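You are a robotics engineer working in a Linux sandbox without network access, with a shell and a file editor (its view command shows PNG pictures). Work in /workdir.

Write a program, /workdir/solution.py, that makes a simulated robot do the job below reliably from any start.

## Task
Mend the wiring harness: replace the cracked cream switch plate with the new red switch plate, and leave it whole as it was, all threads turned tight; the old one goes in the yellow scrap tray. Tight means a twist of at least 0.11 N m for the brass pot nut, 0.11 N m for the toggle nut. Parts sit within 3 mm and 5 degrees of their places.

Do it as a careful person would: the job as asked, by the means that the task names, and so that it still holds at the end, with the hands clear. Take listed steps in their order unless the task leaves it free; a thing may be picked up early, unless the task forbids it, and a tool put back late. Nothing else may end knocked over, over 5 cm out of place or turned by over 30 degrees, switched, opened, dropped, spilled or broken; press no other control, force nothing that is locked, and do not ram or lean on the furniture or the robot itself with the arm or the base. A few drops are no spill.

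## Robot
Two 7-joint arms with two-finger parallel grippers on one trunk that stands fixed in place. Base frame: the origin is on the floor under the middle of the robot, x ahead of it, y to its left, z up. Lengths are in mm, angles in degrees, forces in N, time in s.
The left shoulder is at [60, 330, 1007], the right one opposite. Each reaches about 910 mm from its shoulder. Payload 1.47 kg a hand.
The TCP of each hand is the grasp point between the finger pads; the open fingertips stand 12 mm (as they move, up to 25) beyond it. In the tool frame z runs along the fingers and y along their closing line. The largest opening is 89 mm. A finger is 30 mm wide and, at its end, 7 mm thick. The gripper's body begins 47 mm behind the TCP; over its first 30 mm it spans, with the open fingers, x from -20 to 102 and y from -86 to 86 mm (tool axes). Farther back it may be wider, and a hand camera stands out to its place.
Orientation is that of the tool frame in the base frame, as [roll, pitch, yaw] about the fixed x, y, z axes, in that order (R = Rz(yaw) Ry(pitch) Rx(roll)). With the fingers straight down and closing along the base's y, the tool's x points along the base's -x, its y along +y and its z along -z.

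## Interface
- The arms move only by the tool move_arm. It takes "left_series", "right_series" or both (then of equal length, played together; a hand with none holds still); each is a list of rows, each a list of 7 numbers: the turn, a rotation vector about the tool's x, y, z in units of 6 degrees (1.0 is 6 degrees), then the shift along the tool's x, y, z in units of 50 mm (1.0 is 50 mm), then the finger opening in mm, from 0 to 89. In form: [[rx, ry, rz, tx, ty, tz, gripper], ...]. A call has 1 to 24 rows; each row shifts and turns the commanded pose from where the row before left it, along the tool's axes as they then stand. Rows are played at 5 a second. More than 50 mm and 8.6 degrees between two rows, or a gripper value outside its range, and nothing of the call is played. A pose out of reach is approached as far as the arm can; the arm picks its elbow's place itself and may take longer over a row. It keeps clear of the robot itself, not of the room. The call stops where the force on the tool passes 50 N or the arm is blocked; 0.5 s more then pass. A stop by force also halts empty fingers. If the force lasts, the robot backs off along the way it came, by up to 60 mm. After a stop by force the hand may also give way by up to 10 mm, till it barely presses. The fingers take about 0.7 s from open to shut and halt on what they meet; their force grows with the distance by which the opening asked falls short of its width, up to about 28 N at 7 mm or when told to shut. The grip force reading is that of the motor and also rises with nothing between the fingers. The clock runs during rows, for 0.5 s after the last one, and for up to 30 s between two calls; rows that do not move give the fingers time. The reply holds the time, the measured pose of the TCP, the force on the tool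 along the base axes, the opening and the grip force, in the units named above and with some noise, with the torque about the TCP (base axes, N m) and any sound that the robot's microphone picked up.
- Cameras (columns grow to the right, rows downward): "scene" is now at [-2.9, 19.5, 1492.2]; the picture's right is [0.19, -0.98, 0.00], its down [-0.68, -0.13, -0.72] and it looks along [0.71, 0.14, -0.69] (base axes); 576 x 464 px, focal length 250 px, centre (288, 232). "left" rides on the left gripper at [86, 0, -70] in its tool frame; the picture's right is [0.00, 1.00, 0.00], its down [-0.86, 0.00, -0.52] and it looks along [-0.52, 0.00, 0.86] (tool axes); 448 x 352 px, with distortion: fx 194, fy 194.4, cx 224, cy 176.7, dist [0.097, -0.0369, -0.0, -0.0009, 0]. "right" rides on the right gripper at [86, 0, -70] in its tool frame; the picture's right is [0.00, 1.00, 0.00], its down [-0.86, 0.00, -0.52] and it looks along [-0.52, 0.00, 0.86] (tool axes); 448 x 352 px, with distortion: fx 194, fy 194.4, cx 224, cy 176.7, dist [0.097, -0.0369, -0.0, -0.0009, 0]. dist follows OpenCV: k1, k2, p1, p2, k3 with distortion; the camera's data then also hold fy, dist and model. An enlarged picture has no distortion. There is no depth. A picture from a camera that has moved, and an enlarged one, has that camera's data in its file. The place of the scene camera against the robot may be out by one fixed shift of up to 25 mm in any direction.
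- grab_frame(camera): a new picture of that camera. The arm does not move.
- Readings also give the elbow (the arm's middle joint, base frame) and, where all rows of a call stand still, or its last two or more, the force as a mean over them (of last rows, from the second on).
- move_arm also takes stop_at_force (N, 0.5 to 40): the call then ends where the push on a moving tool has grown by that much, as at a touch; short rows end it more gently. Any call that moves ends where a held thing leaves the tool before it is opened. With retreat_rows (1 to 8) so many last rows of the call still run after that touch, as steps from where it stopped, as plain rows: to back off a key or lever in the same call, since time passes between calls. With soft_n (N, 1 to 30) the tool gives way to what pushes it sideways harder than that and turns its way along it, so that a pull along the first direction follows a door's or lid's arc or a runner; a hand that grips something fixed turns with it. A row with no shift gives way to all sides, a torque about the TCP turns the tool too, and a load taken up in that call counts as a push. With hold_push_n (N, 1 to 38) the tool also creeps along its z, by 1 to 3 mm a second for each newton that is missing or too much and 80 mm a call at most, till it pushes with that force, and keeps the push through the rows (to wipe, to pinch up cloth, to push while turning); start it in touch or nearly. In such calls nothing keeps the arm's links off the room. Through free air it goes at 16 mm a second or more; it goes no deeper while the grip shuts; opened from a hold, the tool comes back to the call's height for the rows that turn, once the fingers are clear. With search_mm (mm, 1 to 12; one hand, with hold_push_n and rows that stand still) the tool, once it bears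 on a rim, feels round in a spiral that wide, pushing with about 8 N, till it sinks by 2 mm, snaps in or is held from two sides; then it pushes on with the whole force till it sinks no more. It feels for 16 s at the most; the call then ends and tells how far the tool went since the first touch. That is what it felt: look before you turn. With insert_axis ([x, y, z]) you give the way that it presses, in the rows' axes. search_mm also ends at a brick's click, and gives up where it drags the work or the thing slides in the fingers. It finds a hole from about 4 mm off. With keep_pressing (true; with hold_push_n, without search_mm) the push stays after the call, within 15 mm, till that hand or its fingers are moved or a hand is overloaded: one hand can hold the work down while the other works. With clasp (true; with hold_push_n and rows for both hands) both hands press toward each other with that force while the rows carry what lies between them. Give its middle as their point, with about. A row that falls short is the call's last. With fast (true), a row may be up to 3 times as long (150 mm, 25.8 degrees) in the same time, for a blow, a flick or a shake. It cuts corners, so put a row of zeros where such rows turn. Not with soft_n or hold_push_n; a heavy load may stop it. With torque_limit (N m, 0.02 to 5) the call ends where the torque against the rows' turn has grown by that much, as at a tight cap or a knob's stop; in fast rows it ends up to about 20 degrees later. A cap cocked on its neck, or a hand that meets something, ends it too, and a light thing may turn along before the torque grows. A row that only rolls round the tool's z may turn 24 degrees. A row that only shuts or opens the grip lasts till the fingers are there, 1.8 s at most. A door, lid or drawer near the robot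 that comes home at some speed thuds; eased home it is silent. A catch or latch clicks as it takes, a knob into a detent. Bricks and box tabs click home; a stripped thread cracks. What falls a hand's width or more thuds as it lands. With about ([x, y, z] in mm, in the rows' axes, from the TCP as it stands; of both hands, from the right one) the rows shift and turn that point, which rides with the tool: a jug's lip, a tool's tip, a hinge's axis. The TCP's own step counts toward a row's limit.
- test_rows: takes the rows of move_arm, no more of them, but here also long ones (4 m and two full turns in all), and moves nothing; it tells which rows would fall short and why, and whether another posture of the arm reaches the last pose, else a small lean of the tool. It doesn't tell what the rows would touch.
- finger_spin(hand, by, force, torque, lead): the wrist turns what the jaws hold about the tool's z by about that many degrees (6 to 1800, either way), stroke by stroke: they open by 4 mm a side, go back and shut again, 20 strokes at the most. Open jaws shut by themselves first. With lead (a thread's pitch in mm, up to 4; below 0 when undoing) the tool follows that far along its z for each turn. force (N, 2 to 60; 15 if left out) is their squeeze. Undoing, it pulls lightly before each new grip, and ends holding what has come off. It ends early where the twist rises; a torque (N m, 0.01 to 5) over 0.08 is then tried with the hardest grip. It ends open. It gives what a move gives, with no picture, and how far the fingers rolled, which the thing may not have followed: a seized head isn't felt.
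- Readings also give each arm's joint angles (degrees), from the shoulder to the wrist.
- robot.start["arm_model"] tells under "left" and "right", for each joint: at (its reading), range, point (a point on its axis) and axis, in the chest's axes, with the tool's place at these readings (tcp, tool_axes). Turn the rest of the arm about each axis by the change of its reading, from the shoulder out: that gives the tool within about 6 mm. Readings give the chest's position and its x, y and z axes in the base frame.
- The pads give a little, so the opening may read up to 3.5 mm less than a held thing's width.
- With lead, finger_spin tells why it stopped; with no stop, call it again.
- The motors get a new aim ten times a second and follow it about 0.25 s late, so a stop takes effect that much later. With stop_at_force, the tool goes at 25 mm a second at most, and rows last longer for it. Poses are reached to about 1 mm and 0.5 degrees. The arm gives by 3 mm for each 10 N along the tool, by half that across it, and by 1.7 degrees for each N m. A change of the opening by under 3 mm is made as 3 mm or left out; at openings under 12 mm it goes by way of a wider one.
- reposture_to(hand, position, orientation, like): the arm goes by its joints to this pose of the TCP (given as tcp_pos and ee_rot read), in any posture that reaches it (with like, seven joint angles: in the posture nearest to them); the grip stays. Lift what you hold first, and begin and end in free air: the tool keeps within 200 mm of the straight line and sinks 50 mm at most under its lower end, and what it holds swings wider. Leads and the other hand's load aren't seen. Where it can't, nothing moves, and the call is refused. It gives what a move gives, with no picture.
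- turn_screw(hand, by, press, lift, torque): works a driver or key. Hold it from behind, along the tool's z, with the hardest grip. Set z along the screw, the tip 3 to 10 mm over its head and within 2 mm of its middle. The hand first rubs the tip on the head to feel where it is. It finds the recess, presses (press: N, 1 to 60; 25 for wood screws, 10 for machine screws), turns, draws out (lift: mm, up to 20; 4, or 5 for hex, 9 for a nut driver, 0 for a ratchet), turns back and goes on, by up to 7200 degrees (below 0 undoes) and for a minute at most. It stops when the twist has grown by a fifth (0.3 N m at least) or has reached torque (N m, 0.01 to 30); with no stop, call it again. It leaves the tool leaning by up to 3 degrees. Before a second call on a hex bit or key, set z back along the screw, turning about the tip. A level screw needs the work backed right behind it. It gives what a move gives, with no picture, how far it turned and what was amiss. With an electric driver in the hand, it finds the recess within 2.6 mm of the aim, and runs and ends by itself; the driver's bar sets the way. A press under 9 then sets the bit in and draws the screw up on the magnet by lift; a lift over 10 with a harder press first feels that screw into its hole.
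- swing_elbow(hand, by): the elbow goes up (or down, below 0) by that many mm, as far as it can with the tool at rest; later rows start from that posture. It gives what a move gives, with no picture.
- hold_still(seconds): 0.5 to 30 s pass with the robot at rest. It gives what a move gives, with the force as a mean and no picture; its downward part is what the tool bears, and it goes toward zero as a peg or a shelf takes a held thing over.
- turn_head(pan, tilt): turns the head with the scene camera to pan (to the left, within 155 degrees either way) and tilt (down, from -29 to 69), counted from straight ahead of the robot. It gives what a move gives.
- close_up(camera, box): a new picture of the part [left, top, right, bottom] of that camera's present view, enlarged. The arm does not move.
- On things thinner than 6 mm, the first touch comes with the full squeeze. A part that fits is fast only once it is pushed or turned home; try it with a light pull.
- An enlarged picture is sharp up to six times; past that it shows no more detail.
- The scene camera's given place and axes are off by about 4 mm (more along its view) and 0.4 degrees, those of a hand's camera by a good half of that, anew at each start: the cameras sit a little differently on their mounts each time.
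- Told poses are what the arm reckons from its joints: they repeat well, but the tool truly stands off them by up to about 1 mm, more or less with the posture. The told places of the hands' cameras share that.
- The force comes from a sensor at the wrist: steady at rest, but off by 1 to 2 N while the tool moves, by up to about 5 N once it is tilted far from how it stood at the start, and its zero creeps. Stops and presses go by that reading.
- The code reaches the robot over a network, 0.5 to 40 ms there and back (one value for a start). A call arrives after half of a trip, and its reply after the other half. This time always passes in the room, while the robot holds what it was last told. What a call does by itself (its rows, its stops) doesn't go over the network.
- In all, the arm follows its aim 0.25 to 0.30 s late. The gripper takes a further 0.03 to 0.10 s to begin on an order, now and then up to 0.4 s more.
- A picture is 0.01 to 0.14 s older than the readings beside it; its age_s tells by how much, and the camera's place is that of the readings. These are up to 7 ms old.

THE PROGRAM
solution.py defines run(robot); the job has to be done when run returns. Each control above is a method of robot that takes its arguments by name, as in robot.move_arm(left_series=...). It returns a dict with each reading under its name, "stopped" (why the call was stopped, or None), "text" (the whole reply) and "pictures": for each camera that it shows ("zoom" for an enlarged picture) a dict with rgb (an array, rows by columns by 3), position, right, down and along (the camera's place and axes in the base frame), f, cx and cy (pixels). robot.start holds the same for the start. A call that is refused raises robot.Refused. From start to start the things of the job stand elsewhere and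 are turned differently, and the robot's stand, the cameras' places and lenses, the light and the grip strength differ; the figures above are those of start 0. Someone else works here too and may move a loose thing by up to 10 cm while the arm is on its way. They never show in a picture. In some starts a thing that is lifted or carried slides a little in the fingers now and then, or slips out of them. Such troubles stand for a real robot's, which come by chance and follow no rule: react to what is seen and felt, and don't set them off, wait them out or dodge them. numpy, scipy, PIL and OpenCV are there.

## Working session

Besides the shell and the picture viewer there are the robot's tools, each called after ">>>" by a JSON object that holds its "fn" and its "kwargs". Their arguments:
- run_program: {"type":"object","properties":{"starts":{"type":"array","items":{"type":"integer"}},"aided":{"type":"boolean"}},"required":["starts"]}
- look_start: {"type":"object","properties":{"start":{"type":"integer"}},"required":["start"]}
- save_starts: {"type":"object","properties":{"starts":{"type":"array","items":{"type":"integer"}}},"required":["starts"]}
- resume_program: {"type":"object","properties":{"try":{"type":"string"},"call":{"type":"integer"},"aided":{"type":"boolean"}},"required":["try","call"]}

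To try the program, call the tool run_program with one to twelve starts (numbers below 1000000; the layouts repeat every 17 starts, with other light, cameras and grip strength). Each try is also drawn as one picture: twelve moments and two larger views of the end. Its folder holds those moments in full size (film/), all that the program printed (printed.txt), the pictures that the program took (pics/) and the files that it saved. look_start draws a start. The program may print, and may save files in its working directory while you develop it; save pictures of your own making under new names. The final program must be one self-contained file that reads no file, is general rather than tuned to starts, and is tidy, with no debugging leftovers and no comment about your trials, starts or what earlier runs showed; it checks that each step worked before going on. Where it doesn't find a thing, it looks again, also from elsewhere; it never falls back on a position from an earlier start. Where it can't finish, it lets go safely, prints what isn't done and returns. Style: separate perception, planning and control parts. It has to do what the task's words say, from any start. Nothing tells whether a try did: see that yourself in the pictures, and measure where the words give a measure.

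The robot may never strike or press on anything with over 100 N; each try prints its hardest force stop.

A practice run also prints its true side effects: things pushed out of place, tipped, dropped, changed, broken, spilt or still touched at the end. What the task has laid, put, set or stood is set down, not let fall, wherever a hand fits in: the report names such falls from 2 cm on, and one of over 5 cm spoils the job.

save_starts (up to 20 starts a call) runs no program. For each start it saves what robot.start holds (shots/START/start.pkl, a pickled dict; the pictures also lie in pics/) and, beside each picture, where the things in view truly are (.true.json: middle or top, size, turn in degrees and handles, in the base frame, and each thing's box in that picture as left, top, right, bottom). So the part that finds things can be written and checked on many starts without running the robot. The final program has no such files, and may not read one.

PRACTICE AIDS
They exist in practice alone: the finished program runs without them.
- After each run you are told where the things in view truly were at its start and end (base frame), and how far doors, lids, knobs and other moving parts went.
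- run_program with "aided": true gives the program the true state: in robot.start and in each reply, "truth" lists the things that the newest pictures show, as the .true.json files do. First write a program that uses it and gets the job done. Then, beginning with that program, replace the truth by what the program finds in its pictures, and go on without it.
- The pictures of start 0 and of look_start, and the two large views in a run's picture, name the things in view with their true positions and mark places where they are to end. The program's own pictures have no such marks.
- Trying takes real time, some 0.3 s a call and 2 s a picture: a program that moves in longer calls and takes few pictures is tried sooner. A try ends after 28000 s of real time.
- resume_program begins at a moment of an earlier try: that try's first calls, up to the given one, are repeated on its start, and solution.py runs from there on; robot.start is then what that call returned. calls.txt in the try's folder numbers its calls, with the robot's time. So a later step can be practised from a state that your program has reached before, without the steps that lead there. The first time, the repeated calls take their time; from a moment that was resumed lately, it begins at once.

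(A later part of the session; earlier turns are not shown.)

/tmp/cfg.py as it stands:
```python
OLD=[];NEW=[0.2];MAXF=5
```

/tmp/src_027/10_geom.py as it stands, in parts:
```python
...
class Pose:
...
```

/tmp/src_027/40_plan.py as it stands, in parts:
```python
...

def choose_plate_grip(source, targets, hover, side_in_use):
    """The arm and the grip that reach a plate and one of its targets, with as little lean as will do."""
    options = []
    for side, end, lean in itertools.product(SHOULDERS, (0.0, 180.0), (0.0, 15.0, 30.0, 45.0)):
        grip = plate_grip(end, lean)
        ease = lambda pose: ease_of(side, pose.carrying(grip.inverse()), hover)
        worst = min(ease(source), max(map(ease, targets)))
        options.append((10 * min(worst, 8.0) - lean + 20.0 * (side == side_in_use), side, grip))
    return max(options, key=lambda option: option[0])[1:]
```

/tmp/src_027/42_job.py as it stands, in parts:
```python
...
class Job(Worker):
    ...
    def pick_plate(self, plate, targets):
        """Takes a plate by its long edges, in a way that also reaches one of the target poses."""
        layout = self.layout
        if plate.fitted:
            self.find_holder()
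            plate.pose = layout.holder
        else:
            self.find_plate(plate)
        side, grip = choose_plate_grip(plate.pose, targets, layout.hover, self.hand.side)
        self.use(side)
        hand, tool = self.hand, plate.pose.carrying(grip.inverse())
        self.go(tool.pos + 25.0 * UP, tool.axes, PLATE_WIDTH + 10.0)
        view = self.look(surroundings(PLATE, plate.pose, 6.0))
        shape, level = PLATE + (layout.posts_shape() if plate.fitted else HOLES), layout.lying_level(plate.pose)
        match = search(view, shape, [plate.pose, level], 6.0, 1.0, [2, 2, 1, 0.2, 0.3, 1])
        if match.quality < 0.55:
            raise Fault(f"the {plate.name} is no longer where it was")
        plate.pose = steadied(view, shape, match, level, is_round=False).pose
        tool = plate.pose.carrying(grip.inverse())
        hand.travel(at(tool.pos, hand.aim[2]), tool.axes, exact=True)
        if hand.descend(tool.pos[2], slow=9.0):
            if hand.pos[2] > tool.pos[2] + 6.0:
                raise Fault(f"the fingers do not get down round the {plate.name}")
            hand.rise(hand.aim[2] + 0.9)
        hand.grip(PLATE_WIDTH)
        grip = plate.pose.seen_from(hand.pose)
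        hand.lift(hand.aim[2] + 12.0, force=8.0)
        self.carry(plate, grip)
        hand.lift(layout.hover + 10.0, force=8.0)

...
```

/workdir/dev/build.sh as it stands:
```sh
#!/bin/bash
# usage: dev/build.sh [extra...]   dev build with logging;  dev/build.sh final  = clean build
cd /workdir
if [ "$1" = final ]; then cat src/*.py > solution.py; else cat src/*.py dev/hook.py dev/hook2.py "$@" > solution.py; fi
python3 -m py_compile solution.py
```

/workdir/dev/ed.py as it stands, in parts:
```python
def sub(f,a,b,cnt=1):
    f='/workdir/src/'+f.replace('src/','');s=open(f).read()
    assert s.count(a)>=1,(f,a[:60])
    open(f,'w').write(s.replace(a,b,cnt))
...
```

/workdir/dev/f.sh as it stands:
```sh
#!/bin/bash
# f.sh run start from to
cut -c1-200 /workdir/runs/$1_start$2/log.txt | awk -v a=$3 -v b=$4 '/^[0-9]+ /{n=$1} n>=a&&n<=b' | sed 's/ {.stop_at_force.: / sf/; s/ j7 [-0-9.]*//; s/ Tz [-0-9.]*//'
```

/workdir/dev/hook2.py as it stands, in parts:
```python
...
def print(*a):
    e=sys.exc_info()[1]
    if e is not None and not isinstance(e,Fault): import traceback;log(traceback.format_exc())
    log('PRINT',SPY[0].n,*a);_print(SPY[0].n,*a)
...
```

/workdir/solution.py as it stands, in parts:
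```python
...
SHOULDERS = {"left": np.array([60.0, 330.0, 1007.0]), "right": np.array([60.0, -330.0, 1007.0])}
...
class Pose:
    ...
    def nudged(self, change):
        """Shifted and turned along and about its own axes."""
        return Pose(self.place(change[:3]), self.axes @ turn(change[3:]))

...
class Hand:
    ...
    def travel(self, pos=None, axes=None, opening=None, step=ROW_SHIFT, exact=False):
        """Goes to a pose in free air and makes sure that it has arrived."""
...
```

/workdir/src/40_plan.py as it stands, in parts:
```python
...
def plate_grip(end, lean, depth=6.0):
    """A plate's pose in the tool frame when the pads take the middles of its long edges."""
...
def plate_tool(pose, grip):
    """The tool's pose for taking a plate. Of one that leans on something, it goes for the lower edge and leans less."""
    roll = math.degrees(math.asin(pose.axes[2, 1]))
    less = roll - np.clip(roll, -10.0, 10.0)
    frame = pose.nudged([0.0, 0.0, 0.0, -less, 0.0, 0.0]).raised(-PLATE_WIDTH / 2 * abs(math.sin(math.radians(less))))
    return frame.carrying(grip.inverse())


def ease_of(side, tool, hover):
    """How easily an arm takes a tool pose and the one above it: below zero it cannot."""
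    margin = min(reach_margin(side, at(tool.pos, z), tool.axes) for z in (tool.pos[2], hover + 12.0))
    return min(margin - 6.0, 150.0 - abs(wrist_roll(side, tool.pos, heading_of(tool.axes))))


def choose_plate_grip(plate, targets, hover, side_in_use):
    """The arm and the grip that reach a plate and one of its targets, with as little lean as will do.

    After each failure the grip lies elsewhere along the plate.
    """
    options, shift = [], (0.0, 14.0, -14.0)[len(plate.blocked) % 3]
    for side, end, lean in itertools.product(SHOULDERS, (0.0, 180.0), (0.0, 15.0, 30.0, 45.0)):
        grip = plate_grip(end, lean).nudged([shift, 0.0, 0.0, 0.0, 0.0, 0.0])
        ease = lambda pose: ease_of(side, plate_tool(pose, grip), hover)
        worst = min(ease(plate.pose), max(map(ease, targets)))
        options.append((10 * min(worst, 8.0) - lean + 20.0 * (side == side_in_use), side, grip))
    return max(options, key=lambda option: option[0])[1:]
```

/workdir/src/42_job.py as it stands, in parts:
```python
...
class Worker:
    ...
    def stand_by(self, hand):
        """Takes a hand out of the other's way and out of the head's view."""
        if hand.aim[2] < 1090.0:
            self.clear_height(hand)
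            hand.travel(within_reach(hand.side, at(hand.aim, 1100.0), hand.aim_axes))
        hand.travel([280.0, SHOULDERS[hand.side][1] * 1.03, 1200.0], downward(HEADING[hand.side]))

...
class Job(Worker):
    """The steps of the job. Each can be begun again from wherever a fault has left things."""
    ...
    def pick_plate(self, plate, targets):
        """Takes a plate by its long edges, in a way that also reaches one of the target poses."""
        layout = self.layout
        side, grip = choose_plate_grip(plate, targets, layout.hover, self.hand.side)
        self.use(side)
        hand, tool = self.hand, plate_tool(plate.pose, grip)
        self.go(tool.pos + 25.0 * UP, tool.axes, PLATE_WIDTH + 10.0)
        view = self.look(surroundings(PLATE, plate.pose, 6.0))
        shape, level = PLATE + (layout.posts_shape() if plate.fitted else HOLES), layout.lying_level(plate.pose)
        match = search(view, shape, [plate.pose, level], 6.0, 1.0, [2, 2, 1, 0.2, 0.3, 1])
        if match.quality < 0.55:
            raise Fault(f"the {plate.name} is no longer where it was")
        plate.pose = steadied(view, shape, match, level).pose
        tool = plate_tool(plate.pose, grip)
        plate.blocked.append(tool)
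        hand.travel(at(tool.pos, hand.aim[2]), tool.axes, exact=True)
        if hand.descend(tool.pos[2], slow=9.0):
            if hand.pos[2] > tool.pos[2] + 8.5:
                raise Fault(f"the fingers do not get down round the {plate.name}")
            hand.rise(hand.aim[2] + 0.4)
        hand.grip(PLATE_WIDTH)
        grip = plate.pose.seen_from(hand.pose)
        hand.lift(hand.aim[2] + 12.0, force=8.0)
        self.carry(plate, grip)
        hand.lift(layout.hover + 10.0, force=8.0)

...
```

>>> {"fn": "resume_program", "kwargs": {"try": "029_start29", "call": 298, "aided": true}}

```text
start 29: the program ran to its end; ended at 830 s after 148 calls; force stops 0; side effects: none; picture: runs/036_start29/film.png
truly, at the start (base frame, mm): new red switch plate middle [652.0, -17.0, 916.0], turned -77.0 degrees; black dress washer middle [540.0, -10.0, 946.0], turned -90.0 degrees; black dress washer middle [540.0, -64.0, 946.0], turned -90.0 degrees; brass pot nut middle [540.0, -10.0, 951.0], turned -90.0 degrees; dome knob middle [540.0, -10.0, 964.0], turned -90.0 degrees; brass pot nut middle [540.0, -64.0, 951.0], turned -90.0 degrees; dome knob middle [540.0, -64.0, 964.0], turned -90.0 degrees; toggle nut middle [540.0, 46.0, 947.0], turned -90.0 degrees; cracked cream switch plate middle [540.0, -10.0, 943.0], turned -90.0 degrees; scrap top [624.0, 157.0, 904.0], turned -91.0 degrees; harness holder middle [540.0, -10.0, 935.0], turned -90.0 degrees; peg board middle [602.0, -188.0, 910.0], turned -90.0 degrees; yellow scrap tray middle [624.0, 157.0, 912.0], turned -91.0 degrees; plate rest middle [677.0, -12.0, 907.0], turned -77.0 degrees
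truly, at the end (base frame, mm): new red switch plate middle [617.0, -14.0, 910.0], turned -81.0 degrees; black dress washer middle [554.0, -425.0, 902.0], turned -90.0 degrees; dome knob middle [603.0, -322.0, 909.0], turned -90.0 degrees; dome knob middle [551.0, -322.0, 909.0], turned -90.0 degrees; cracked cream switch plate middle [624.0, 158.0, 905.0], turned -1.0 degrees; scrap top [624.0, 157.0, 904.0], turned -91.0 degrees; plate rest middle [677.0, -12.0, 907.0], turned -77.0 degrees; harness holder middle [540.0, -10.0, 935.0], turned -90.0 degrees; peg board middle [602.0, -188.0, 910.0], turned -90.0 degrees; yellow scrap tray middle [624.0, 157.0, 912.0], turned -91.0 degrees; dull control plate middle [790.0, 80.0, 901.0], turned -95.0 degrees; water beaker middle [850.0, -120.0, 960.0], turned -90.0 degrees; old bridge plate middle [790.0, -300.0, 906.0], turned -78.0 degrees; ultrasonic cleaner middle [990.0, -260.0, 947.0], turned -90.0 degrees
73 DROP new plate 0.2 [([617.0, -14.0, 910.0], -81.0, 29)]
80 LOCP [617.75 -14.42 913.02] yaw 99 pitch -1 roll -31 q0.86 21s
88 new: the fingers do not get down round the new plate
95 LOCP [617.59 -14.03 912.69] yaw 99 pitch -1 roll -31 q0.86 21s
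102 new: the fingers do not get down round the new plate
109 LOCP [617.4  -14.5  913.36] yaw 99 pitch -1 roll -31 q0.86 13s
116 new: the fingers do not get down round the new plate
123 LOCP [617.81 -14.25 912.57] yaw 99 pitch -1 roll -31 q0.87 11s
130 new: the fingers do not get down round the new plate
137 LOCP [617.61 -13.98 911.35] yaw 99 pitch -0 roll -30 q0.88 12s
145 new: the fingers do not get down round the new plate
148 LOST new plate [([617.0, -14.0, 910.0], -81.0, 29)]
148 Done.
clock 829.8
```

```bash
cd /workdir; dev/f.sh 036 29 83 120 | grep -v "^ *TRUTH"; python3 - <<'E'
import cv2,glob,numpy as np
fs=sorted(glob.glob('/workdir/runs/036_start29/v0*.jpg'))[-5:-2]
print(fs)
cv2.imwrite('/tmp/m.png',np.hstack([cv2.imread(f) for f in fs]))
E
```

```text
83 r reposture_to  t639 [614.9, -15.3, 1006.3] [-170.2, 1.0, -81.2] F [0.3, -0.4, 0.2] op 47.6 0.0
84 r12 sf5.0} t642 [614.3, -15.2, 947.8] [-170.2, 1.0, -81.2] F [0.0, -0.5, 0.2] op 47.6 0.1
85 pic right
  SEE pick_plate search [617.16 -13.25 910.86] yaw 98.8 [  5.51 -30.97  -0.2 ] q0.93
86 r2  t643 [613.4, -13.8, 948.2] [-170.2, 1.0, -81.2] F [0.1, -0.6, 0.2] op 47.6 0.1
87 r reposture_to  t643 [614.5, -14.2, 948.5] [-170.2, 1.0, -81.2] F [0.2, -0.6, 0.0] op 47.6 0.1
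88 r7 sf3.0} t646 [614.6, -13.5, 933.6] [-170.1, 1.0, -81.2] F [0.2, -0.8, 0.8] op 47.6 0.2
     >> stopped in row 7 (right hand): touch
PRINT 88 new: the fingers do not get down round the new plate
89 r1  t646 [614.6, -13.5, 933.1] [-170.0, 1.0, -81.3] F [2.4, 0.0, -0.1] op 55.2 0.0
90 r3  t648 [613.6, -14.1, 962.5] [-170.1, 1.0, -81.1] F [0.2, -0.5, -0.2] op 55.7 0.1
91 r3  t649 [613.8, -13.9, 1006.7] [-170.1, 1.0, -81.2] F [0.3, -0.4, -0.1] op 55.7 0.0
92 r20  t653 [599.7, -38.2, 1066.9] [-179.9, 0.0, 55.1] F [0.4, -0.2, 0.0] op 88.8 0.0
93 pic right
94 r10  t656 [630.8, -39.9, 1067.0] [180.0, -0.1, 125.1] F [0.3, 0.0, 0.1] op 88.8 0.0
95 pic right
PRINT 95 LOCP [617.59 -14.03 912.69] yaw 99 pitch -1 roll -31 q0.86 21s
96 r24  t691 [618.5, -29.7, 1016.0] [-172.1, -3.6, -52.3] F [0.2, -0.4, 0.3] op 47.9 0.1
97 r5  t693 [616.3, -29.1, 1006.9] [-170.2, 0.7, -81.5] F [0.3, -0.1, 0.2] op 47.9 0.0
98 r12 sf5.0} t696 [615.7, -28.2, 946.9] [-170.2, 0.7, -81.5] F [0.3, -0.2, 0.4] op 47.9 0.0
99 pic right
  SEE pick_plate search [617.17 -13.74 911.35] yaw 98.9 [  5.04 -30.76  -0.06] q0.93
100 r2  t697 [616.0, -27.5, 947.5] [-170.2, 0.2, -81.5] F [0.2, -0.2, 0.2] op 47.9 0.1
101 r reposture_to  t697 [615.9, -28.6, 947.4] [-170.2, 0.2, -81.0] F [0.1, -0.2, 0.2] op 47.9 0.1
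102 r6 sf3.0} t700 [616.7, -27.9, 931.6] [-170.3, 0.2, -81.0] F [0.5, 0.0, 0.6] op 47.9 0.1
     >> stopped in row 6 (right hand): touch
PRINT 102 new: the fingers do not get down round the new plate
103 r1  t700 [616.6, -27.8, 931.4] [-170.3, 0.2, -81.0] F [0.2, -0.1, -0.1] op 56.0 0.0
104 r3  t702 [616.2, -28.1, 961.4] [-170.1, 0.3, -81.0] F [0.4, 0.1, 0.0] op 56.0 0.0
105 r3  t703 [616.0, -28.3, 1007.4] [-170.1, 0.3, -81.0] F [0.2, -0.2, 0.2] op 56.0 0.0
106 r20  t707 [599.5, -38.7, 1066.7] [-179.9, -0.2, 54.9] F [0.4, -0.5, -0.4] op 88.8 0.1
107 pic right
108 r10  t710 [630.0, -40.0, 1066.7] [179.9, -0.2, 124.9] F [0.4, 0.2, 0.3] op 88.8 0.1
109 pic right
PRINT 109 LOCP [617.4  -14.5  913.36] yaw 99 pitch -1 roll -31 q0.86 13s
110 r24  t734 [614.4, -7.5, 1016.4] [-172.1, -3.2, -52.1] F [0.1, -0.2, 0.4] op 47.9 0.2
111 r5  t736 [611.9, -1.3, 1007.2] [-170.0, 1.0, -81.2] F [0.1, 0.0, 0.1] op 47.9 0.0
112 r12 sf5.0} t739 [612.2, -1.7, 949.3] [-170.0, 1.0, -81.2] F [0.1, 0.0, 0.3] op 47.9 0.0
113 pic right
  SEE pick_plate search [617.27 -14.18 911.25] yaw 99.0 [  5.47 -30.91  -0.16] q0.92
114 r2  t740 [612.0, -0.5, 949.2] [-170.1, 0.5, -81.2] F [0.1, -0.1, 0.2] op 47.9 0.1
115 r reposture_to  t741 [612.1, -0.7, 948.1] [-170.1, 0.5, -81.2] F [0.2, 0.1, 0.2] op 47.9 0.1
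116 r7 sf3.0} t743 [612.7, -1.1, 936.0] [-170.2, 0.5, -81.2] F [0.2, 0.0, 0.7] op 47.9 0.0
     >> stopped in row 7 (right hand): touch
PRINT 116 new: the fingers do not get down round the new plate
117 r1  t744 [612.5, -1.0, 936.9] [-170.2, 0.5, -81.2] F [0.9, -0.3, 1.9] op 56.0 0.1
118 r3  t745 [611.7, -1.5, 966.3] [-170.2, 0.5, -81.2] F [0.1, -0.1, 0.2] op 56.0 0.1
119 r3  t747 [612.1, -0.8, 1007.4] [-170.2, 0.5, -81.2] F [0.0, -0.1, 0.2] op 56.0 0.0
120 r20  t752 [600.1, -38.5, 1067.1] [180.0, 0.0, 55.0] F [0.3, -0.1, 0.0] op 88.8 0.0
['/workdir/runs/036_start29/v0085.jpg', '/workdir/runs/036_start29/v0099.jpg', '/workdir/runs/036_start29/v0113.jpg']
```

View /tmp/m.png

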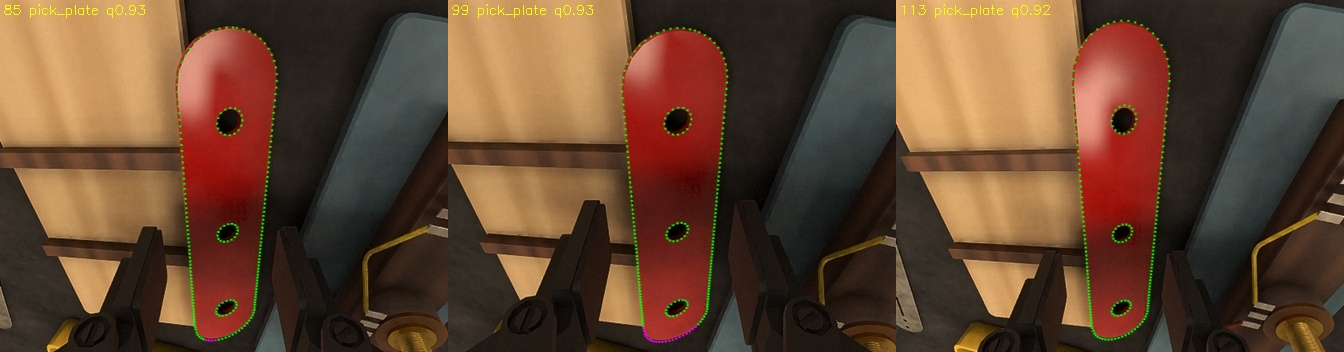

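```bash
cd /workdir; python3 - <<'E'
import sys; sys.path.insert(0,'dev')
from ed import *
sub('src/40_plan.py','''def choose_plate_grip(plate, targets, hover, side_in_use):
    """The arm and the grip that reach a plate and one of its targets, with as little lean as will do.

    After each failure the grip lies elsewhere along the plate.
    """
    options, shift = [], (0.0, 14.0, -14.0)[len(plate.blocked) % 3]
    for side, end, lean in itertools.product(SHOULDERS, (0.0, 180.0), (0.0, 15.0, 30.0, 45.0)):
        grip = plate_grip(end, lean).nudged([shift, 0.0, 0.0, 0.0, 0.0, 0.0])
        ease = lambda pose: ease_of(side, plate_tool(pose, grip), hover)
        worst = min(ease(plate.pose), max(map(ease, targets)))
''','''def choose_plate_grip(source, targets, hover, side_in_use):
    """The arm and the grip that reach a plate and one of its targets, with as little lean as will do."""
    options = []
    for side, end, lean in itertools.product(SHOULDERS, (0.0, 180.0), (0.0, 15.0, 30.0, 45.0)):
        grip = plate_grip(end, lean)
        ease = lambda pose: ease_of(side, plate_tool(pose, grip), hover)
        worst = min(ease(source), max(map(ease, targets)))
''')
sub('src/42_job.py','choose_plate_grip(plate, targets','choose_plate_grip(plate.pose, targets')
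sub('src/42_job.py','''        plate.blocked.append(tool)
        hand.travel(''','''        hand.travel(''')
E
dev/build.sh final; cat dev/inj.py; awk 'length>120' solution.py | wc -l
```

```text
# ---- dev: deliberate drops, to practise the recovery ----
import random
def drop(job,part,rng):
    L,h=job.layout,job.hand
    spot=L.free_spot(h.side,part); u=rng.choice([rng.uniform(0,1),rng.uniform(0.6,1.1)])
    p=L.holder.pos*(1-u)+spot*u+[rng.uniform(-10,25),0,0]
    p[0]=max(p[0],L.holder.pos[0]-15)
    lean=rng.choice(LEANS if part.kind is KNOB else [-20,0,0,20,35]); ax=downward(HEADING[h.side]+rng.uniform(-80,20),lean)
    z=L.hover+2 if u<0.75 else L.hover-rng.uniform(0,55)
    job.go_near(at(p,z),ax)
    part.pose,part.tumbled=h.pose.carrying(job.grip),True; job.load=None
    h.aim_opening=part.width+12; h.move(h.aim+[rng.uniform(-3,6),rng.uniform(-5,5),0],rest=4)
    job.clear_height(h)
    log('DROP',SPY[0].n,part.name,p,lean)
def mytruth(part,near):
    c=[t for t in SPY[0].truth if 'centre' in t and part.name.split()[-1] in t['name']]
    return min(c,key=lambda t:np.linalg.norm(np.array(t['centre'])-near),default=None)
def cycle(job,part,rng,state):
    if part in LOST or SPY[0].n>MAXN: return
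    if job.faults>=4:
        print('LOST',part.name);LOST.append(part);return
    if not state.get('dropped'):
        if job.load is not part: job.pick_loose(part)
        drop(job,part,rng);state['dropped']=SPY[0].n
    job.pick_loose(part)
    job.look(surroundings(part.shape,job.hand.pose.carrying(job.grip),6),at_load=True)
    t=mytruth(part,job.hand.pos);print('OK',part.name,SPY[0].n-state['dropped'],'calls; tilt',t and t['tilt'])
def steps(job):
    L=job.layout;rng=random.Random(str(job.robot.start['right_tcp_pos'])+SEED)
    S=[("find",job.get_bearings,())]
    for k in PARTS:
        part=L.parts[k]
        S+=[("take off",lambda part:SPY[0].n<MAXN and job.take_off(part),(part,))]
        S+=[("cycle",cycle,(job,part,rng,{})) for _ in range(CYCLES[part.kind.name.split()[-1]])]
        S+=[("aside",lambda:job.load and job.set_aside(),())]
    return S
Job.steps=steps
Job.TRIES=5;LOST=[]

_sf=Job.sweep_for
Job.sweep_for=lambda job,part:itertools.islice(_sf(job,part),8)
10
```

```bash
cd /workdir; grep -H "OK.*nut" runs/02[67]*/printed.txt | cut -c1-150; grep -l "nut\[[0-9,]*\]/[-0-9]*/1[5-8][0-9]" runs/*/log.txt; grep -H -i "slipped" runs/*/printed.txt | cut -c1-160
```

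```text
runs/027_start0/printed.txt:283 OK brass pot nut 52 calls; tilt 0
runs/027_start0/printed.txt:308 OK brass pot nut 18 calls; tilt 180
runs/027_start1/printed.txt:244 OK brass pot nut 18 calls; tilt 0
runs/027_start1/printed.txt:269 OK brass pot nut 18 calls; tilt 1
runs/027_start1/printed.txt:616 OK toggle nut 50 calls; tilt 180
runs/027_start2/printed.txt:278 OK brass pot nut 18 calls; tilt 0
runs/027_start2/printed.txt:322 OK brass pot nut 37 calls; tilt 0
runs/027_start6/printed.txt:219 OK brass pot nut 18 calls; tilt 2
runs/027_start6/printed.txt:244 OK brass pot nut 18 calls; tilt 0
runs/023_start12/printed.txt:461 put back a brass pot nut: it slipped out of the fingers
runs/025_start17/printed.txt:25 take off a knob: it slipped out of the fingers
runs/025_start18/printed.txt:393 put back a washer: it slipped out of the fingers
runs/025_start21/printed.txt:368 put back a washer: it slipped out of the fingers
runs/025_start21/printed.txt:444 put back a brass pot nut: it slipped out of the fingers
runs/025_start23/printed.txt:47 take off a knob: it slipped out of the fingers
```

```bash
cd /workdir; dev/f.sh 027 1 606 624; echo; dev/f.sh 027 0 300 316; grep -n "^61[0-9]\|^62[0-5]" runs/027_start1/calls.txt | cut -c1-100 | head -20; grep -a "STEP\|PRINT" runs/027_start1/log.txt | tail -22 | cut -c1-120
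```

```text
606 r10 sf5.0} t1144 [545.9, -322.4, 959.7] [179.9, -0.1, 90.0] F [0.2, 0.1, 0.5] op 28.8 0.0
607 pic right
  SEE sight_part search [ 546.02 -321.65  899.79] yaw 0.0 [0. 0. 0.] q0.94
608 r2  t1145 [547.1, -321.2, 960.0] [179.9, -0.1, 90.0] F [0.2, 0.2, 0.4] op 28.8 0.0
609 r reposture_to  t1146 [546.0, -321.3, 960.0] [179.9, -0.1, 90.0] F [0.2, 0.1, 0.4] op 28.8 0.1
610 r11 sf3.0} t1149 [546.0, -321.8, 928.3] [179.9, -0.1, 90.0] F [0.4, 0.2, 0.5] op 28.8 0.1
611 r7 sf2.0} t1150 [546.3, -321.9, 925.1] [179.9, -0.1, 90.0] F [0.3, 0.5, 1.1] op 28.8 0.1
     >> stopped in row 5 (right hand): touch
612 r1  t1151 [546.0, -321.8, 925.8] [179.9, -0.1, 89.9] F [0.3, 0.2, 0.5] op 28.8 0.1
613 r1  t1152 [546.1, -321.8, 925.8] [179.9, -0.1, 89.9] F [0.4, 0.1, 0.5] op 18.5 26.5
614 r6 sf8.0} t1154 [545.7, -321.9, 938.1] [179.9, -0.1, 89.9] F [0.2, 0.2, 0.4] op 18.5 26.6
     TRUTH tognut[546,-323,915]/-21/180
615 r4 sf8.0} t1155 [546.1, -321.8, 955.4] [179.9, -0.1, 90.0] F [0.3, 0.2, 0.1] op 18.5 26.8
     TRUTH tognut[546,-323,933]/-21/180
616 pic right
  SEE look held_pose [ 0.24  1.31 25.4 ] yaw -180.0 [-0.1   0.84 -0.  ] q0.87
PRINT 616 OK toggle nut 50 calls; tilt 180
STEP 616 cycle
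STEP 616 aside
617 r2 sf5.0} t1157 [544.1, -322.9, 950.8] [179.9, -0.1, 89.9] F [0.3, 0.1, 0.3] op 18.5 27.2
     TRUTH tognut[544,-324,928]/-21/180
618 r7 sf3.0} t1159 [543.6, -322.8, 931.1] [179.9, -0.1, 90.0] F [0.2, 0.2, 0.4] op 18.5 26.8
     TRUTH tognut[544,-324,908]/-21/180
619 r10 sf2.0} t1161 [543.9, -323.0, 925.8] [179.9, -0.1, 90.0] F [0.4, 0.1, 0.8] op 18.5 27.1
     >> stopped in row 9 (right hand): touch
     TRUTH tognut[544,-324,903]/-21/180
620 r1  t1162 [543.9, -322.9, 925.8] [179.9, -0.1, 90.0] F [0.2, 0.1, 0.7] op 18.5 27.0
621 r1  t1163 [543.9, -323.0, 925.8] [179.9, -0.1, 90.0] F [0.3, 0.2, 0.5] op 28.8 0.0
622 r3  t1164 [543.6, -322.7, 956.2] [179.9, -0.1, 89.9] F [0.2, 0.2, 0.4] op 28.8 0.1
STEP 622 withdraw
623 r1  t1165 [543.6, -322.6, 956.1] [179.9, -0.1, 89.9] F [0.2, 0.1, 0.4] op 36.7 0.1
624 r3  t1166 [543.6, -323.1, 986.5] [179.8, -0.1, 89.9] F [0.1, 0.3, 0.4] op 36.7 0.1

300 r2  t530 [654.9, -309.9, 960.0] [179.8, 0.0, 90.0] F [0.3, 0.2, 0.1] op 27.4 0.0
301 r reposture_to  t531 [655.0, -308.8, 961.2] [179.8, 0.0, 90.0] F [0.5, 0.1, -0.3] op 27.4 0.0
302 r12 sf3.0} t534 [655.2, -308.6, 927.3] [179.8, 0.0, 90.0] F [0.4, 0.0, -0.1] op 27.4 0.0
303 r7 sf2.0} t535 [655.0, -308.5, 925.0] [179.8, 0.0, 90.0] F [-0.2, 0.0, 0.6] op 27.7 0.2
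     >> stopped in row 5 (right hand): touch
304 r1  t536 [655.2, -308.5, 926.3] [179.8, 0.0, 90.0] F [0.1, 0.0, 0.3] op 27.4 0.0
305 r1  t537 [655.2, -308.5, 926.3] [179.8, 0.0, 90.0] F [0.2, 0.4, 0.0] op 16.9 28.3
     TRUTH potnut[655,-309,903]/137/180
306 r6 sf8.0} t539 [655.1, -309.4, 937.9] [179.8, 0.0, 90.0] F [0.3, 0.0, -0.3] op 16.9 27.9
     TRUTH potnut[655,-310,914]/137/180
307 r4 sf8.0} t540 [654.7, -309.3, 956.1] [179.8, 0.0, 90.0] F [0.2, 0.1, -0.3] op 16.9 28.4
     TRUTH potnut[655,-310,933]/137/180
308 pic right
  SEE look held_pose [-0.21  0.52 25.92] yaw 180.0 [-0.01  0.26  0.  ] q0.93
PRINT 308 OK brass pot nut 18 calls; tilt 180
STEP 308 aside
309 r4 sf5.0} t542 [650.5, -323.8, 951.4] [179.8, 0.0, 90.0] F [0.1, 0.4, -0.2] op 16.9 27.7
     TRUTH potnut[651,-325,928]/137/180
310 r7 sf3.0} t544 [650.7, -323.6, 932.4] [179.8, 0.0, 90.0] F [0.3, 0.2, -0.1] op 16.9 28.3
     TRUTH potnut[651,-324,909]/137/180
311 r10 sf2.0} t547 [650.8, -323.4, 926.1] [179.8, 0.0, 90.0] F [0.5, 0.2, 0.5] op 16.9 27.8
     >> stopped in row 9 (right hand): touch
     TRUTH potnut[651,-324,903]/137/180
312 r1  t547 [650.8, -323.4, 926.1] [179.8, 0.0, 90.0] F [0.1, -0.2, -0.1] op 16.9 27.7
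313 r1  t548 [650.8, -323.4, 926.1] [179.8, 0.0, 90.0] F [0.5, 0.2, -0.3] op 25.9 0.1
     TRUTH potnut[651,-324,902]/137/180
314 r3  t550 [650.6, -324.1, 956.6] [179.8, 0.0, 90.0] F [-0.2, 0.2, -0.2] op 25.9 0.1
STEP 314 take off
315 r3  t551 [650.9, -324.0, 986.2] [179.8, 0.0, 90.0] F [0.0, 0.2, -0.3] op 25.9 0.1
316 r2  t552 [650.5, -323.8, 1006.9] [180.0, 0.0, 90.0] F [0.2, 0.0, -0.1] op 25.9 0.0
610:610 1148.8 s move_arm
611:611 1150.3 s move_arm
612:612 1151.0 s move_arm
613:613 1152.0 s move_arm
614:614 1153.7 s move_arm
615:615 1155.1 s move_arm
616:616 1155.1 s close_up
617:617 1156.8 s move_arm
618:618 1158.8 s move_arm
619:619 1161.0 s move_arm
620:620 1161.8 s move_arm
621:621 1162.7 s move_arm
622:622 1163.8 s move_arm
623:623 1164.8 s move_arm
624:624 1165.9 s move_arm
625:625 1166.9 s move_arm
PRINT 269 OK brass pot nut 18 calls; tilt 1
STEP 269 aside
STEP 278 take off
STEP 301 cycle
PRINT 332 OK washer 18 calls; tilt 2
STEP 332 cycle
PRINT 374 OK washer 38 calls; tilt 0
STEP 374 cycle
PRINT 404 cycle: the fingers do not get down round the washer
PRINT 434 cycle: the fingers do not get down round the washer
PRINT 464 cycle: the fingers do not get down round the washer
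PRINT 489 cycle: the fingers do not get down round the washer
PRINT 492 LOST washer
STEP 492 aside
STEP 492 take off
STEP 553 cycle
PRINT 578 cycle: the fingers do not get down round the toggle nut
PRINT 616 OK toggle nut 50 calls; tilt 180
STEP 616 cycle
STEP 616 aside
STEP 622 withdraw
PRINT 627 Done.
```

```bash
cd /workdir; grep -a "TRUTH" runs/027_start0/log.txt | grep -a -o "domkno\[[0-9,-]*\]/[-0-9]*/[0-9]*" | awk '{print}' | tail -3; dev/f.sh 027 0 100 316 | grep -a -o "domkno\[[0-9,-]*\]/[-0-9]*/[0-9]*" | tail -3;  dev/f.sh 027 1 500 624 | grep -a -o "[a-z]*\(kno\|nut\|was\)\[[0-9,-]*\]/[-0-9]*/[0-9]*" | sort | uniq -c | sort -rn | head -12
cat > dev/flip.py <<'E'

# ---- dev: put back a nut that lies upside down ----
def steps(job):
    L=job.layout;job.felt_height=944.0
    for k,p in OFF.items(): L.parts[k].fitted=False;L.parts[k].pose=Pose(np.array([*p,900.]))
    return [("find",job.get_bearings,()),("back",job.put_back,(L.parts[NUT],))]
Job.steps=steps;Job.TRIES=2
E
```

```text
domkno[600,-325,933]/-163/0
domkno[600,-325,915]/-163/0
domkno[600,-325,909]/-163/0
domkno[600,-325,933]/-163/0
domkno[600,-325,915]/-163/0
domkno[600,-325,909]/-163/0
      1 tognut[546,-323,990]/-68/0
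      1 tognut[546,-323,985]/-67/0
      1 tognut[546,-323,980]/-21/179
      1 tognut[546,-323,934]/-67/0
      1 tognut[546,-323,933]/-67/0
      1 tognut[546,-323,933]/-21/180
      1 tognut[546,-323,928]/-21/179
      1 tognut[546,-323,915]/-21/180
      1 tognut[546,-323,909]/-21/179
      1 tognut[546,-323,908]/-67/0
      1 tognut[546,-323,903]/-67/0
      1 tognut[546,-323,903]/-21/180
```

```bash
cd /workdir; echo 'OFF={1:(600,-325),3:(651,-324)};NUT=3' > /tmp/cfg.py; dev/build.sh /tmp/cfg.py dev/flip.py
```

```text
(no output)
```

>>> {"fn": "resume_program", "kwargs": {"try": "027_start0", "call": 316, "aided": true}}

```text
start 0: the program ran to its end; ended at 704 s after 99 calls; force stops 0; side effects: none; picture: runs/037_start0/film.png
truly, at the start (base frame, mm): new red switch plate middle [706.0, 0.0, 916.0], turned -79.0 degrees; black dress washer middle [590.0, -10.0, 946.0], turned -90.0 degrees; black dress washer middle [590.0, -64.0, 946.0], turned -90.0 degrees; dome knob middle [590.0, -10.0, 964.0], turned -90.0 degrees; dome knob middle [590.0, -64.0, 964.0], turned -90.0 degrees; toggle nut middle [590.0, 46.0, 947.0], turned -90.0 degrees; cracked cream switch plate middle [590.0, -10.0, 943.0], turned -90.0 degrees; scrap top [636.0, 183.0, 904.0], turned -88.0 degrees; yellow scrap tray middle [636.0, 183.0, 912.0], turned -88.0 degrees; harness holder middle [590.0, -10.0, 935.0], turned -90.0 degrees; peg board middle [652.0, -188.0, 910.0], turned -90.0 degrees
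truly, at the end (base frame, mm): new red switch plate middle [706.0, 0.0, 916.0], turned -79.0 degrees; black dress washer middle [589.0, -10.0, 946.0], turned -90.0 degrees; black dress washer middle [590.0, -64.0, 946.0], turned -90.0 degrees; brass pot nut middle [590.0, -10.0, 951.0], turned 117.0 degrees; dome knob middle [600.0, -325.0, 909.0], turned -163.0 degrees; brass pot nut middle [590.0, -64.0, 951.0], turned -90.0 degrees; dome knob middle [590.0, -64.0, 964.0], turned -90.0 degrees; cracked cream switch plate middle [590.0, -10.0, 943.0], turned -90.0 degrees; scrap top [636.0, 183.0, 904.0], turned -88.0 degrees
truly, parts that move: buffing wheel turns from 0 (shut) to 360 (open) degrees: 0 at the start, 0 to 0 on the way, 0 at the end; cleaner lid turns from 0 (shut) to 105 (open) degrees: -0 at the start, -0 to -0 on the way, -0 at the end
93 brass pot nut: tight with 0.22 N m
99 Done.
clock 703.5
```

```bash
cd /workdir; dev/f.sh 037 0 36 99 | grep -a "TRUTH\|PRINT\|>>" | cut -c1-160 | tail -32
```

```text
     >> stopped in row 8 (right hand): touch
     TRUTH potnut[590,-10,955]/-88/180
     >> stopped in row 4 (right hand): touch
     TRUTH potnut[590,-10,955]/46/180
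     TRUTH potnut[590,-10,954]/179/180
     TRUTH potnut[590,-10,954]/-49/180
     TRUTH potnut[590,-10,954]/-50/180
     TRUTH potnut[590,-10,953]/79/180
     TRUTH drewas[589,-10,946]/-90/0
     TRUTH potnut[590,-10,953]/78/180
     TRUTH potnut[590,-10,953]/-148/180
     TRUTH potnut[590,-10,952]/-13/180
     TRUTH potnut[590,-10,952]/121/180
     TRUTH potnut[590,-10,951]/-104/180
     >> stopped in row 8 (right hand): the torque grew by the amount asked
     TRUTH potnut[590,-10,951]/122/180
     TRUTH potnut[590,-10,951]/121/180
     TRUTH potnut[590,-10,951]/117/180
PRINT 93 brass pot nut: tight with 0.22 N m
PRINT 99 Done.
```

```bash
cd /workdir; grep -H "not seen in the fingers" runs/*/printed.txt | cut -c1-150; for r in "025 17 25" "025 18 393" "025 21 368" "025 21 444" "025 23 47" "023 12 461"; do set -- $r; echo "== $r"; dev/f.sh $1 $2 $(($3-4)) $(($3+1)) | cut -c1-170 | grep -av "SEE"; done; awk 'length>120{print FILENAME": "FNR": "length}' src/*.py
```

```text
== 025 17 25
21 r1  t36 [590.1, -64.5, 982.1] [-179.8, 0.1, 90.4] F [0.2, -0.1, 0.4] op 18.9 27.5
22 r2  t37 [589.9, -64.8, 987.6] [-179.8, 0.2, 90.4] F [0.1, 0.0, -0.2] op 18.9 28.1
     >> heard: pop
     TRUTH domkno[590,-64,970]/-90/0
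23 r6 sf8.0} t38 [589.8, -64.9, 1000.2] [-179.9, 0.1, 90.4] F [0.0, -0.2, -0.3] op 18.9 28.0
     TRUTH domkno[590,-64,982]/-90/0
24 r2 sf8.0} t40 [590.0, -64.8, 1006.8] [-179.8, 0.1, 90.4] F [0.0, -0.1, -0.4] op 18.9 27.6
     TRUTH domkno[590,-64,989]/-90/0
25 r8  t42 [597.7, -323.0, 1007.2] [-179.9, 0.1, 90.1] F [0.0, -0.2, 0.1] op 0.0 23.2
     >> stopped in row 8 (right hand): the held thing left the tool
     TRUTH domkno[657,-336,909]/-100/90
PRINT 25 take off a knob: it slipped out of the fingers
26 r1  t43 [597.8, -322.9, 1007.2] [-179.9, 0.1, 90.1] F [-0.1, -0.1, 0.2] op 8.1 0.1
== 025 18 393
389 r11  t603 [437.0, -20.5, 1007.7] [180.0, -0.1, 89.9] F [0.0, 0.0, -1.0] op 25.2 28.4
     TRUTH drewas[437,-21,984]/-107/1
390 pic right
391 r2  t604 [437.0, -9.8, 1007.4] [-179.3, 0.3, 89.9] F [-0.5, 0.0, -0.6] op 25.2 28.4
     TRUTH drewas[437,-11,984]/-107/1
392 r reposture_to  t605 [438.3, -11.4, 1007.2] [-179.2, 0.3, 89.8] F [-0.5, -0.2, -0.6] op 25.2 27.9
     TRUTH drewas[438,-12,984]/-107/1
393 r9 sf3.0} t606 [437.4, -10.4, 991.5] [-179.2, 0.4, 89.8] F [-0.3, -0.2, -0.7] op 0.0 20.2
     >> stopped in row 6 (right hand): the held thing left the tool
     TRUTH drewas[361,-4,902]/-94/0
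PRINT 393 put back a washer: it slipped out of the fingers
394 r1  t607 [437.5, -10.4, 991.9] [-179.2, 0.4, 89.8] F [-0.3, -0.1, -0.8] op 8.0 0.0
== 025 21 368
364 r6 sf8.0} t573 [463.9, -336.0, 937.0] [-179.9, 0.0, 90.1] F [-0.1, 0.0, 0.0] op 25.9 28.2
     TRUTH drewas[464,-336,916]/-87/6
365 r4 sf8.0} t574 [464.0, -336.1, 955.2] [-179.9, 0.0, 90.1] F [-0.1, 0.0, 0.1] op 25.9 27.8
     TRUTH drewas[464,-336,934]/-87/6
366 r3  t576 [463.9, -335.9, 985.5] [-179.9, 0.0, 90.1] F [0.0, 0.0, 0.2] op 25.9 28.3
     TRUTH drewas[464,-336,964]/-87/6
367 r2  t577 [463.9, -334.9, 1007.5] [-179.9, 0.0, 90.1] F [-0.2, 0.0, 0.0] op 25.9 27.7
     TRUTH drewas[464,-335,986]/-87/6
368 r7  t578 [486.8, -148.1, 1007.4] [-179.8, 0.2, 90.1] F [-0.1, 0.2, 0.2] op 0.0 22.5
     >> stopped in row 6 (right hand): the held thing left the tool
     TRUTH drewas[502,-231,910]/-141/180
PRINT 368 put back a washer: it slipped out of the fingers
369 r1  t579 [487.2, -148.2, 1007.8] [-179.8, 0.1, 90.1] F [-0.1, -0.1, 0.0] op 7.9 0.0
== 025 21 444
440 r1  t676 [602.2, -375.8, 926.0] [179.9, -0.1, 90.2] F [-0.2, 0.1, 0.3] op 15.6 27.9
     TRUTH potnut[602,-376,903]/-67/0
441 r6 sf8.0} t677 [602.0, -375.6, 938.4] [179.9, -0.1, 90.2] F [-0.2, 0.2, 0.0] op 15.6 27.7
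     TRUTH potnut[602,-376,915]/-67/0
442 r4 sf8.0} t679 [602.3, -375.8, 955.8] [179.9, -0.1, 90.2] F [-0.1, 0.2, 0.0] op 15.6 27.5
     TRUTH potnut[602,-376,933]/-67/0
443 r3  t680 [602.3, -375.8, 985.6] [179.9, -0.1, 90.2] F [-0.1, 0.1, -0.1] op 15.6 27.9
     TRUTH potnut[602,-376,962]/-67/0
444 r2  t681 [602.2, -375.8, 1006.8] [179.9, -0.1, 90.2] F [-0.2, 0.0, 0.2] op 0.0 23.1
     >> stopped in row 2 (right hand): the held thing left the tool
     TRUTH potnut[604,-376,902]/-67/0
PRINT 444 put back a brass pot nut: it slipped out of the fingers
445 r1  t682 [602.1, -375.8, 1006.7] [179.9, -0.1, 90.2] F [-0.3, -0.1, 0.2] op 7.9 0.0
== 025 23 47
43 r2  t64 [640.2, -60.6, 987.9] [-179.9, 0.0, 89.8] F [-0.1, 0.2, -1.2] op 18.8 27.6
     >> heard: pop
     TRUTH domkno[640,-60,970]/-90/0
44 r6 sf8.0} t66 [640.0, -60.6, 999.5] [-179.9, 0.0, 89.8] F [0.1, 0.0, -0.4] op 18.8 27.7
     TRUTH domkno[640,-60,982]/-90/0
45 r2 sf8.0} t67 [640.1, -60.7, 1006.8] [-179.9, 0.0, 89.8] F [0.1, 0.0, -0.5] op 18.8 27.9
     TRUTH domkno[640,-60,989]/-90/0
46 r10  t70 [694.6, -375.3, 1006.9] [-179.9, 0.1, 89.8] F [0.1, 0.0, -0.2] op 18.8 27.5
     TRUTH domkno[695,-375,989]/-90/0
47 r12 sf5.0} t72 [694.7, -375.6, 969.3] [-179.8, 0.0, 89.8] F [0.1, -0.1, 0.1] op 0.0 21.8
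     >> stopped in row 9 (right hand): the held thing left the tool
     TRUTH domkno[749,-352,909]/-61/89
PRINT 47 take off a knob: it slipped out of the fingers
48 r1  t73 [695.1, -375.7, 969.4] [-179.9, 0.0, 89.8] F [0.2, 0.0, 0.0] op 8.0 0.0
     TRUTH domkno[748,-351,909]/-61/90
== 023 12 461
457 r6 sf8.0} t692 [645.0, -335.1, 938.6] [-180.0, 0.0, 90.0] F [-0.1, -0.1, -0.2] op 15.5 27.5
     TRUTH potnut[645,-332,915]/-68/1
458 r4 sf8.0} t694 [645.2, -333.9, 956.3] [-180.0, 0.0, 90.0] F [-0.6, -0.6, -0.6] op 15.5 27.5
     TRUTH potnut[645,-332,933]/-68/1
459 r3  t695 [645.2, -334.4, 986.6] [-180.0, 0.0, 90.0] F [-0.5, -0.5, -0.1] op 15.5 28.0
     TRUTH potnut[645,-332,964]/-68/1
460 r2  t696 [645.0, -334.4, 1006.8] [-180.0, 0.0, 90.0] F [0.0, 0.0, -0.1] op 15.5 28.0
     TRUTH potnut[645,-332,984]/-68/1
461 r8  t697 [597.1, -212.8, 1006.9] [180.0, 0.1, 89.8] F [-0.3, -0.4, -0.2] op 0.0 20.2
     >> stopped in row 4 (right hand): the held thing left the tool
     TRUTH potnut[622,-272,902]/-67/0
PRINT 461 put back a brass pot nut: it slipped out of the fingers
462 r1  t698 [596.9, -212.6, 1007.4] [180.0, 0.0, 90.0] F [-0.2, -0.3, 0.1] op 7.9 0.0
src/20_perc.py: 241: 122
src/22_things.py: 81: 122
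src/24_cams.py: 36: 122
src/40_plan.py: 193: 121
src/40_plan.py: 205: 122
src/40_plan.py: 225: 125
src/40_plan.py: 236: 122
src/42_job.py: 54: 121
src/42_job.py: 92: 122
src/42_job.py: 95: 121
```

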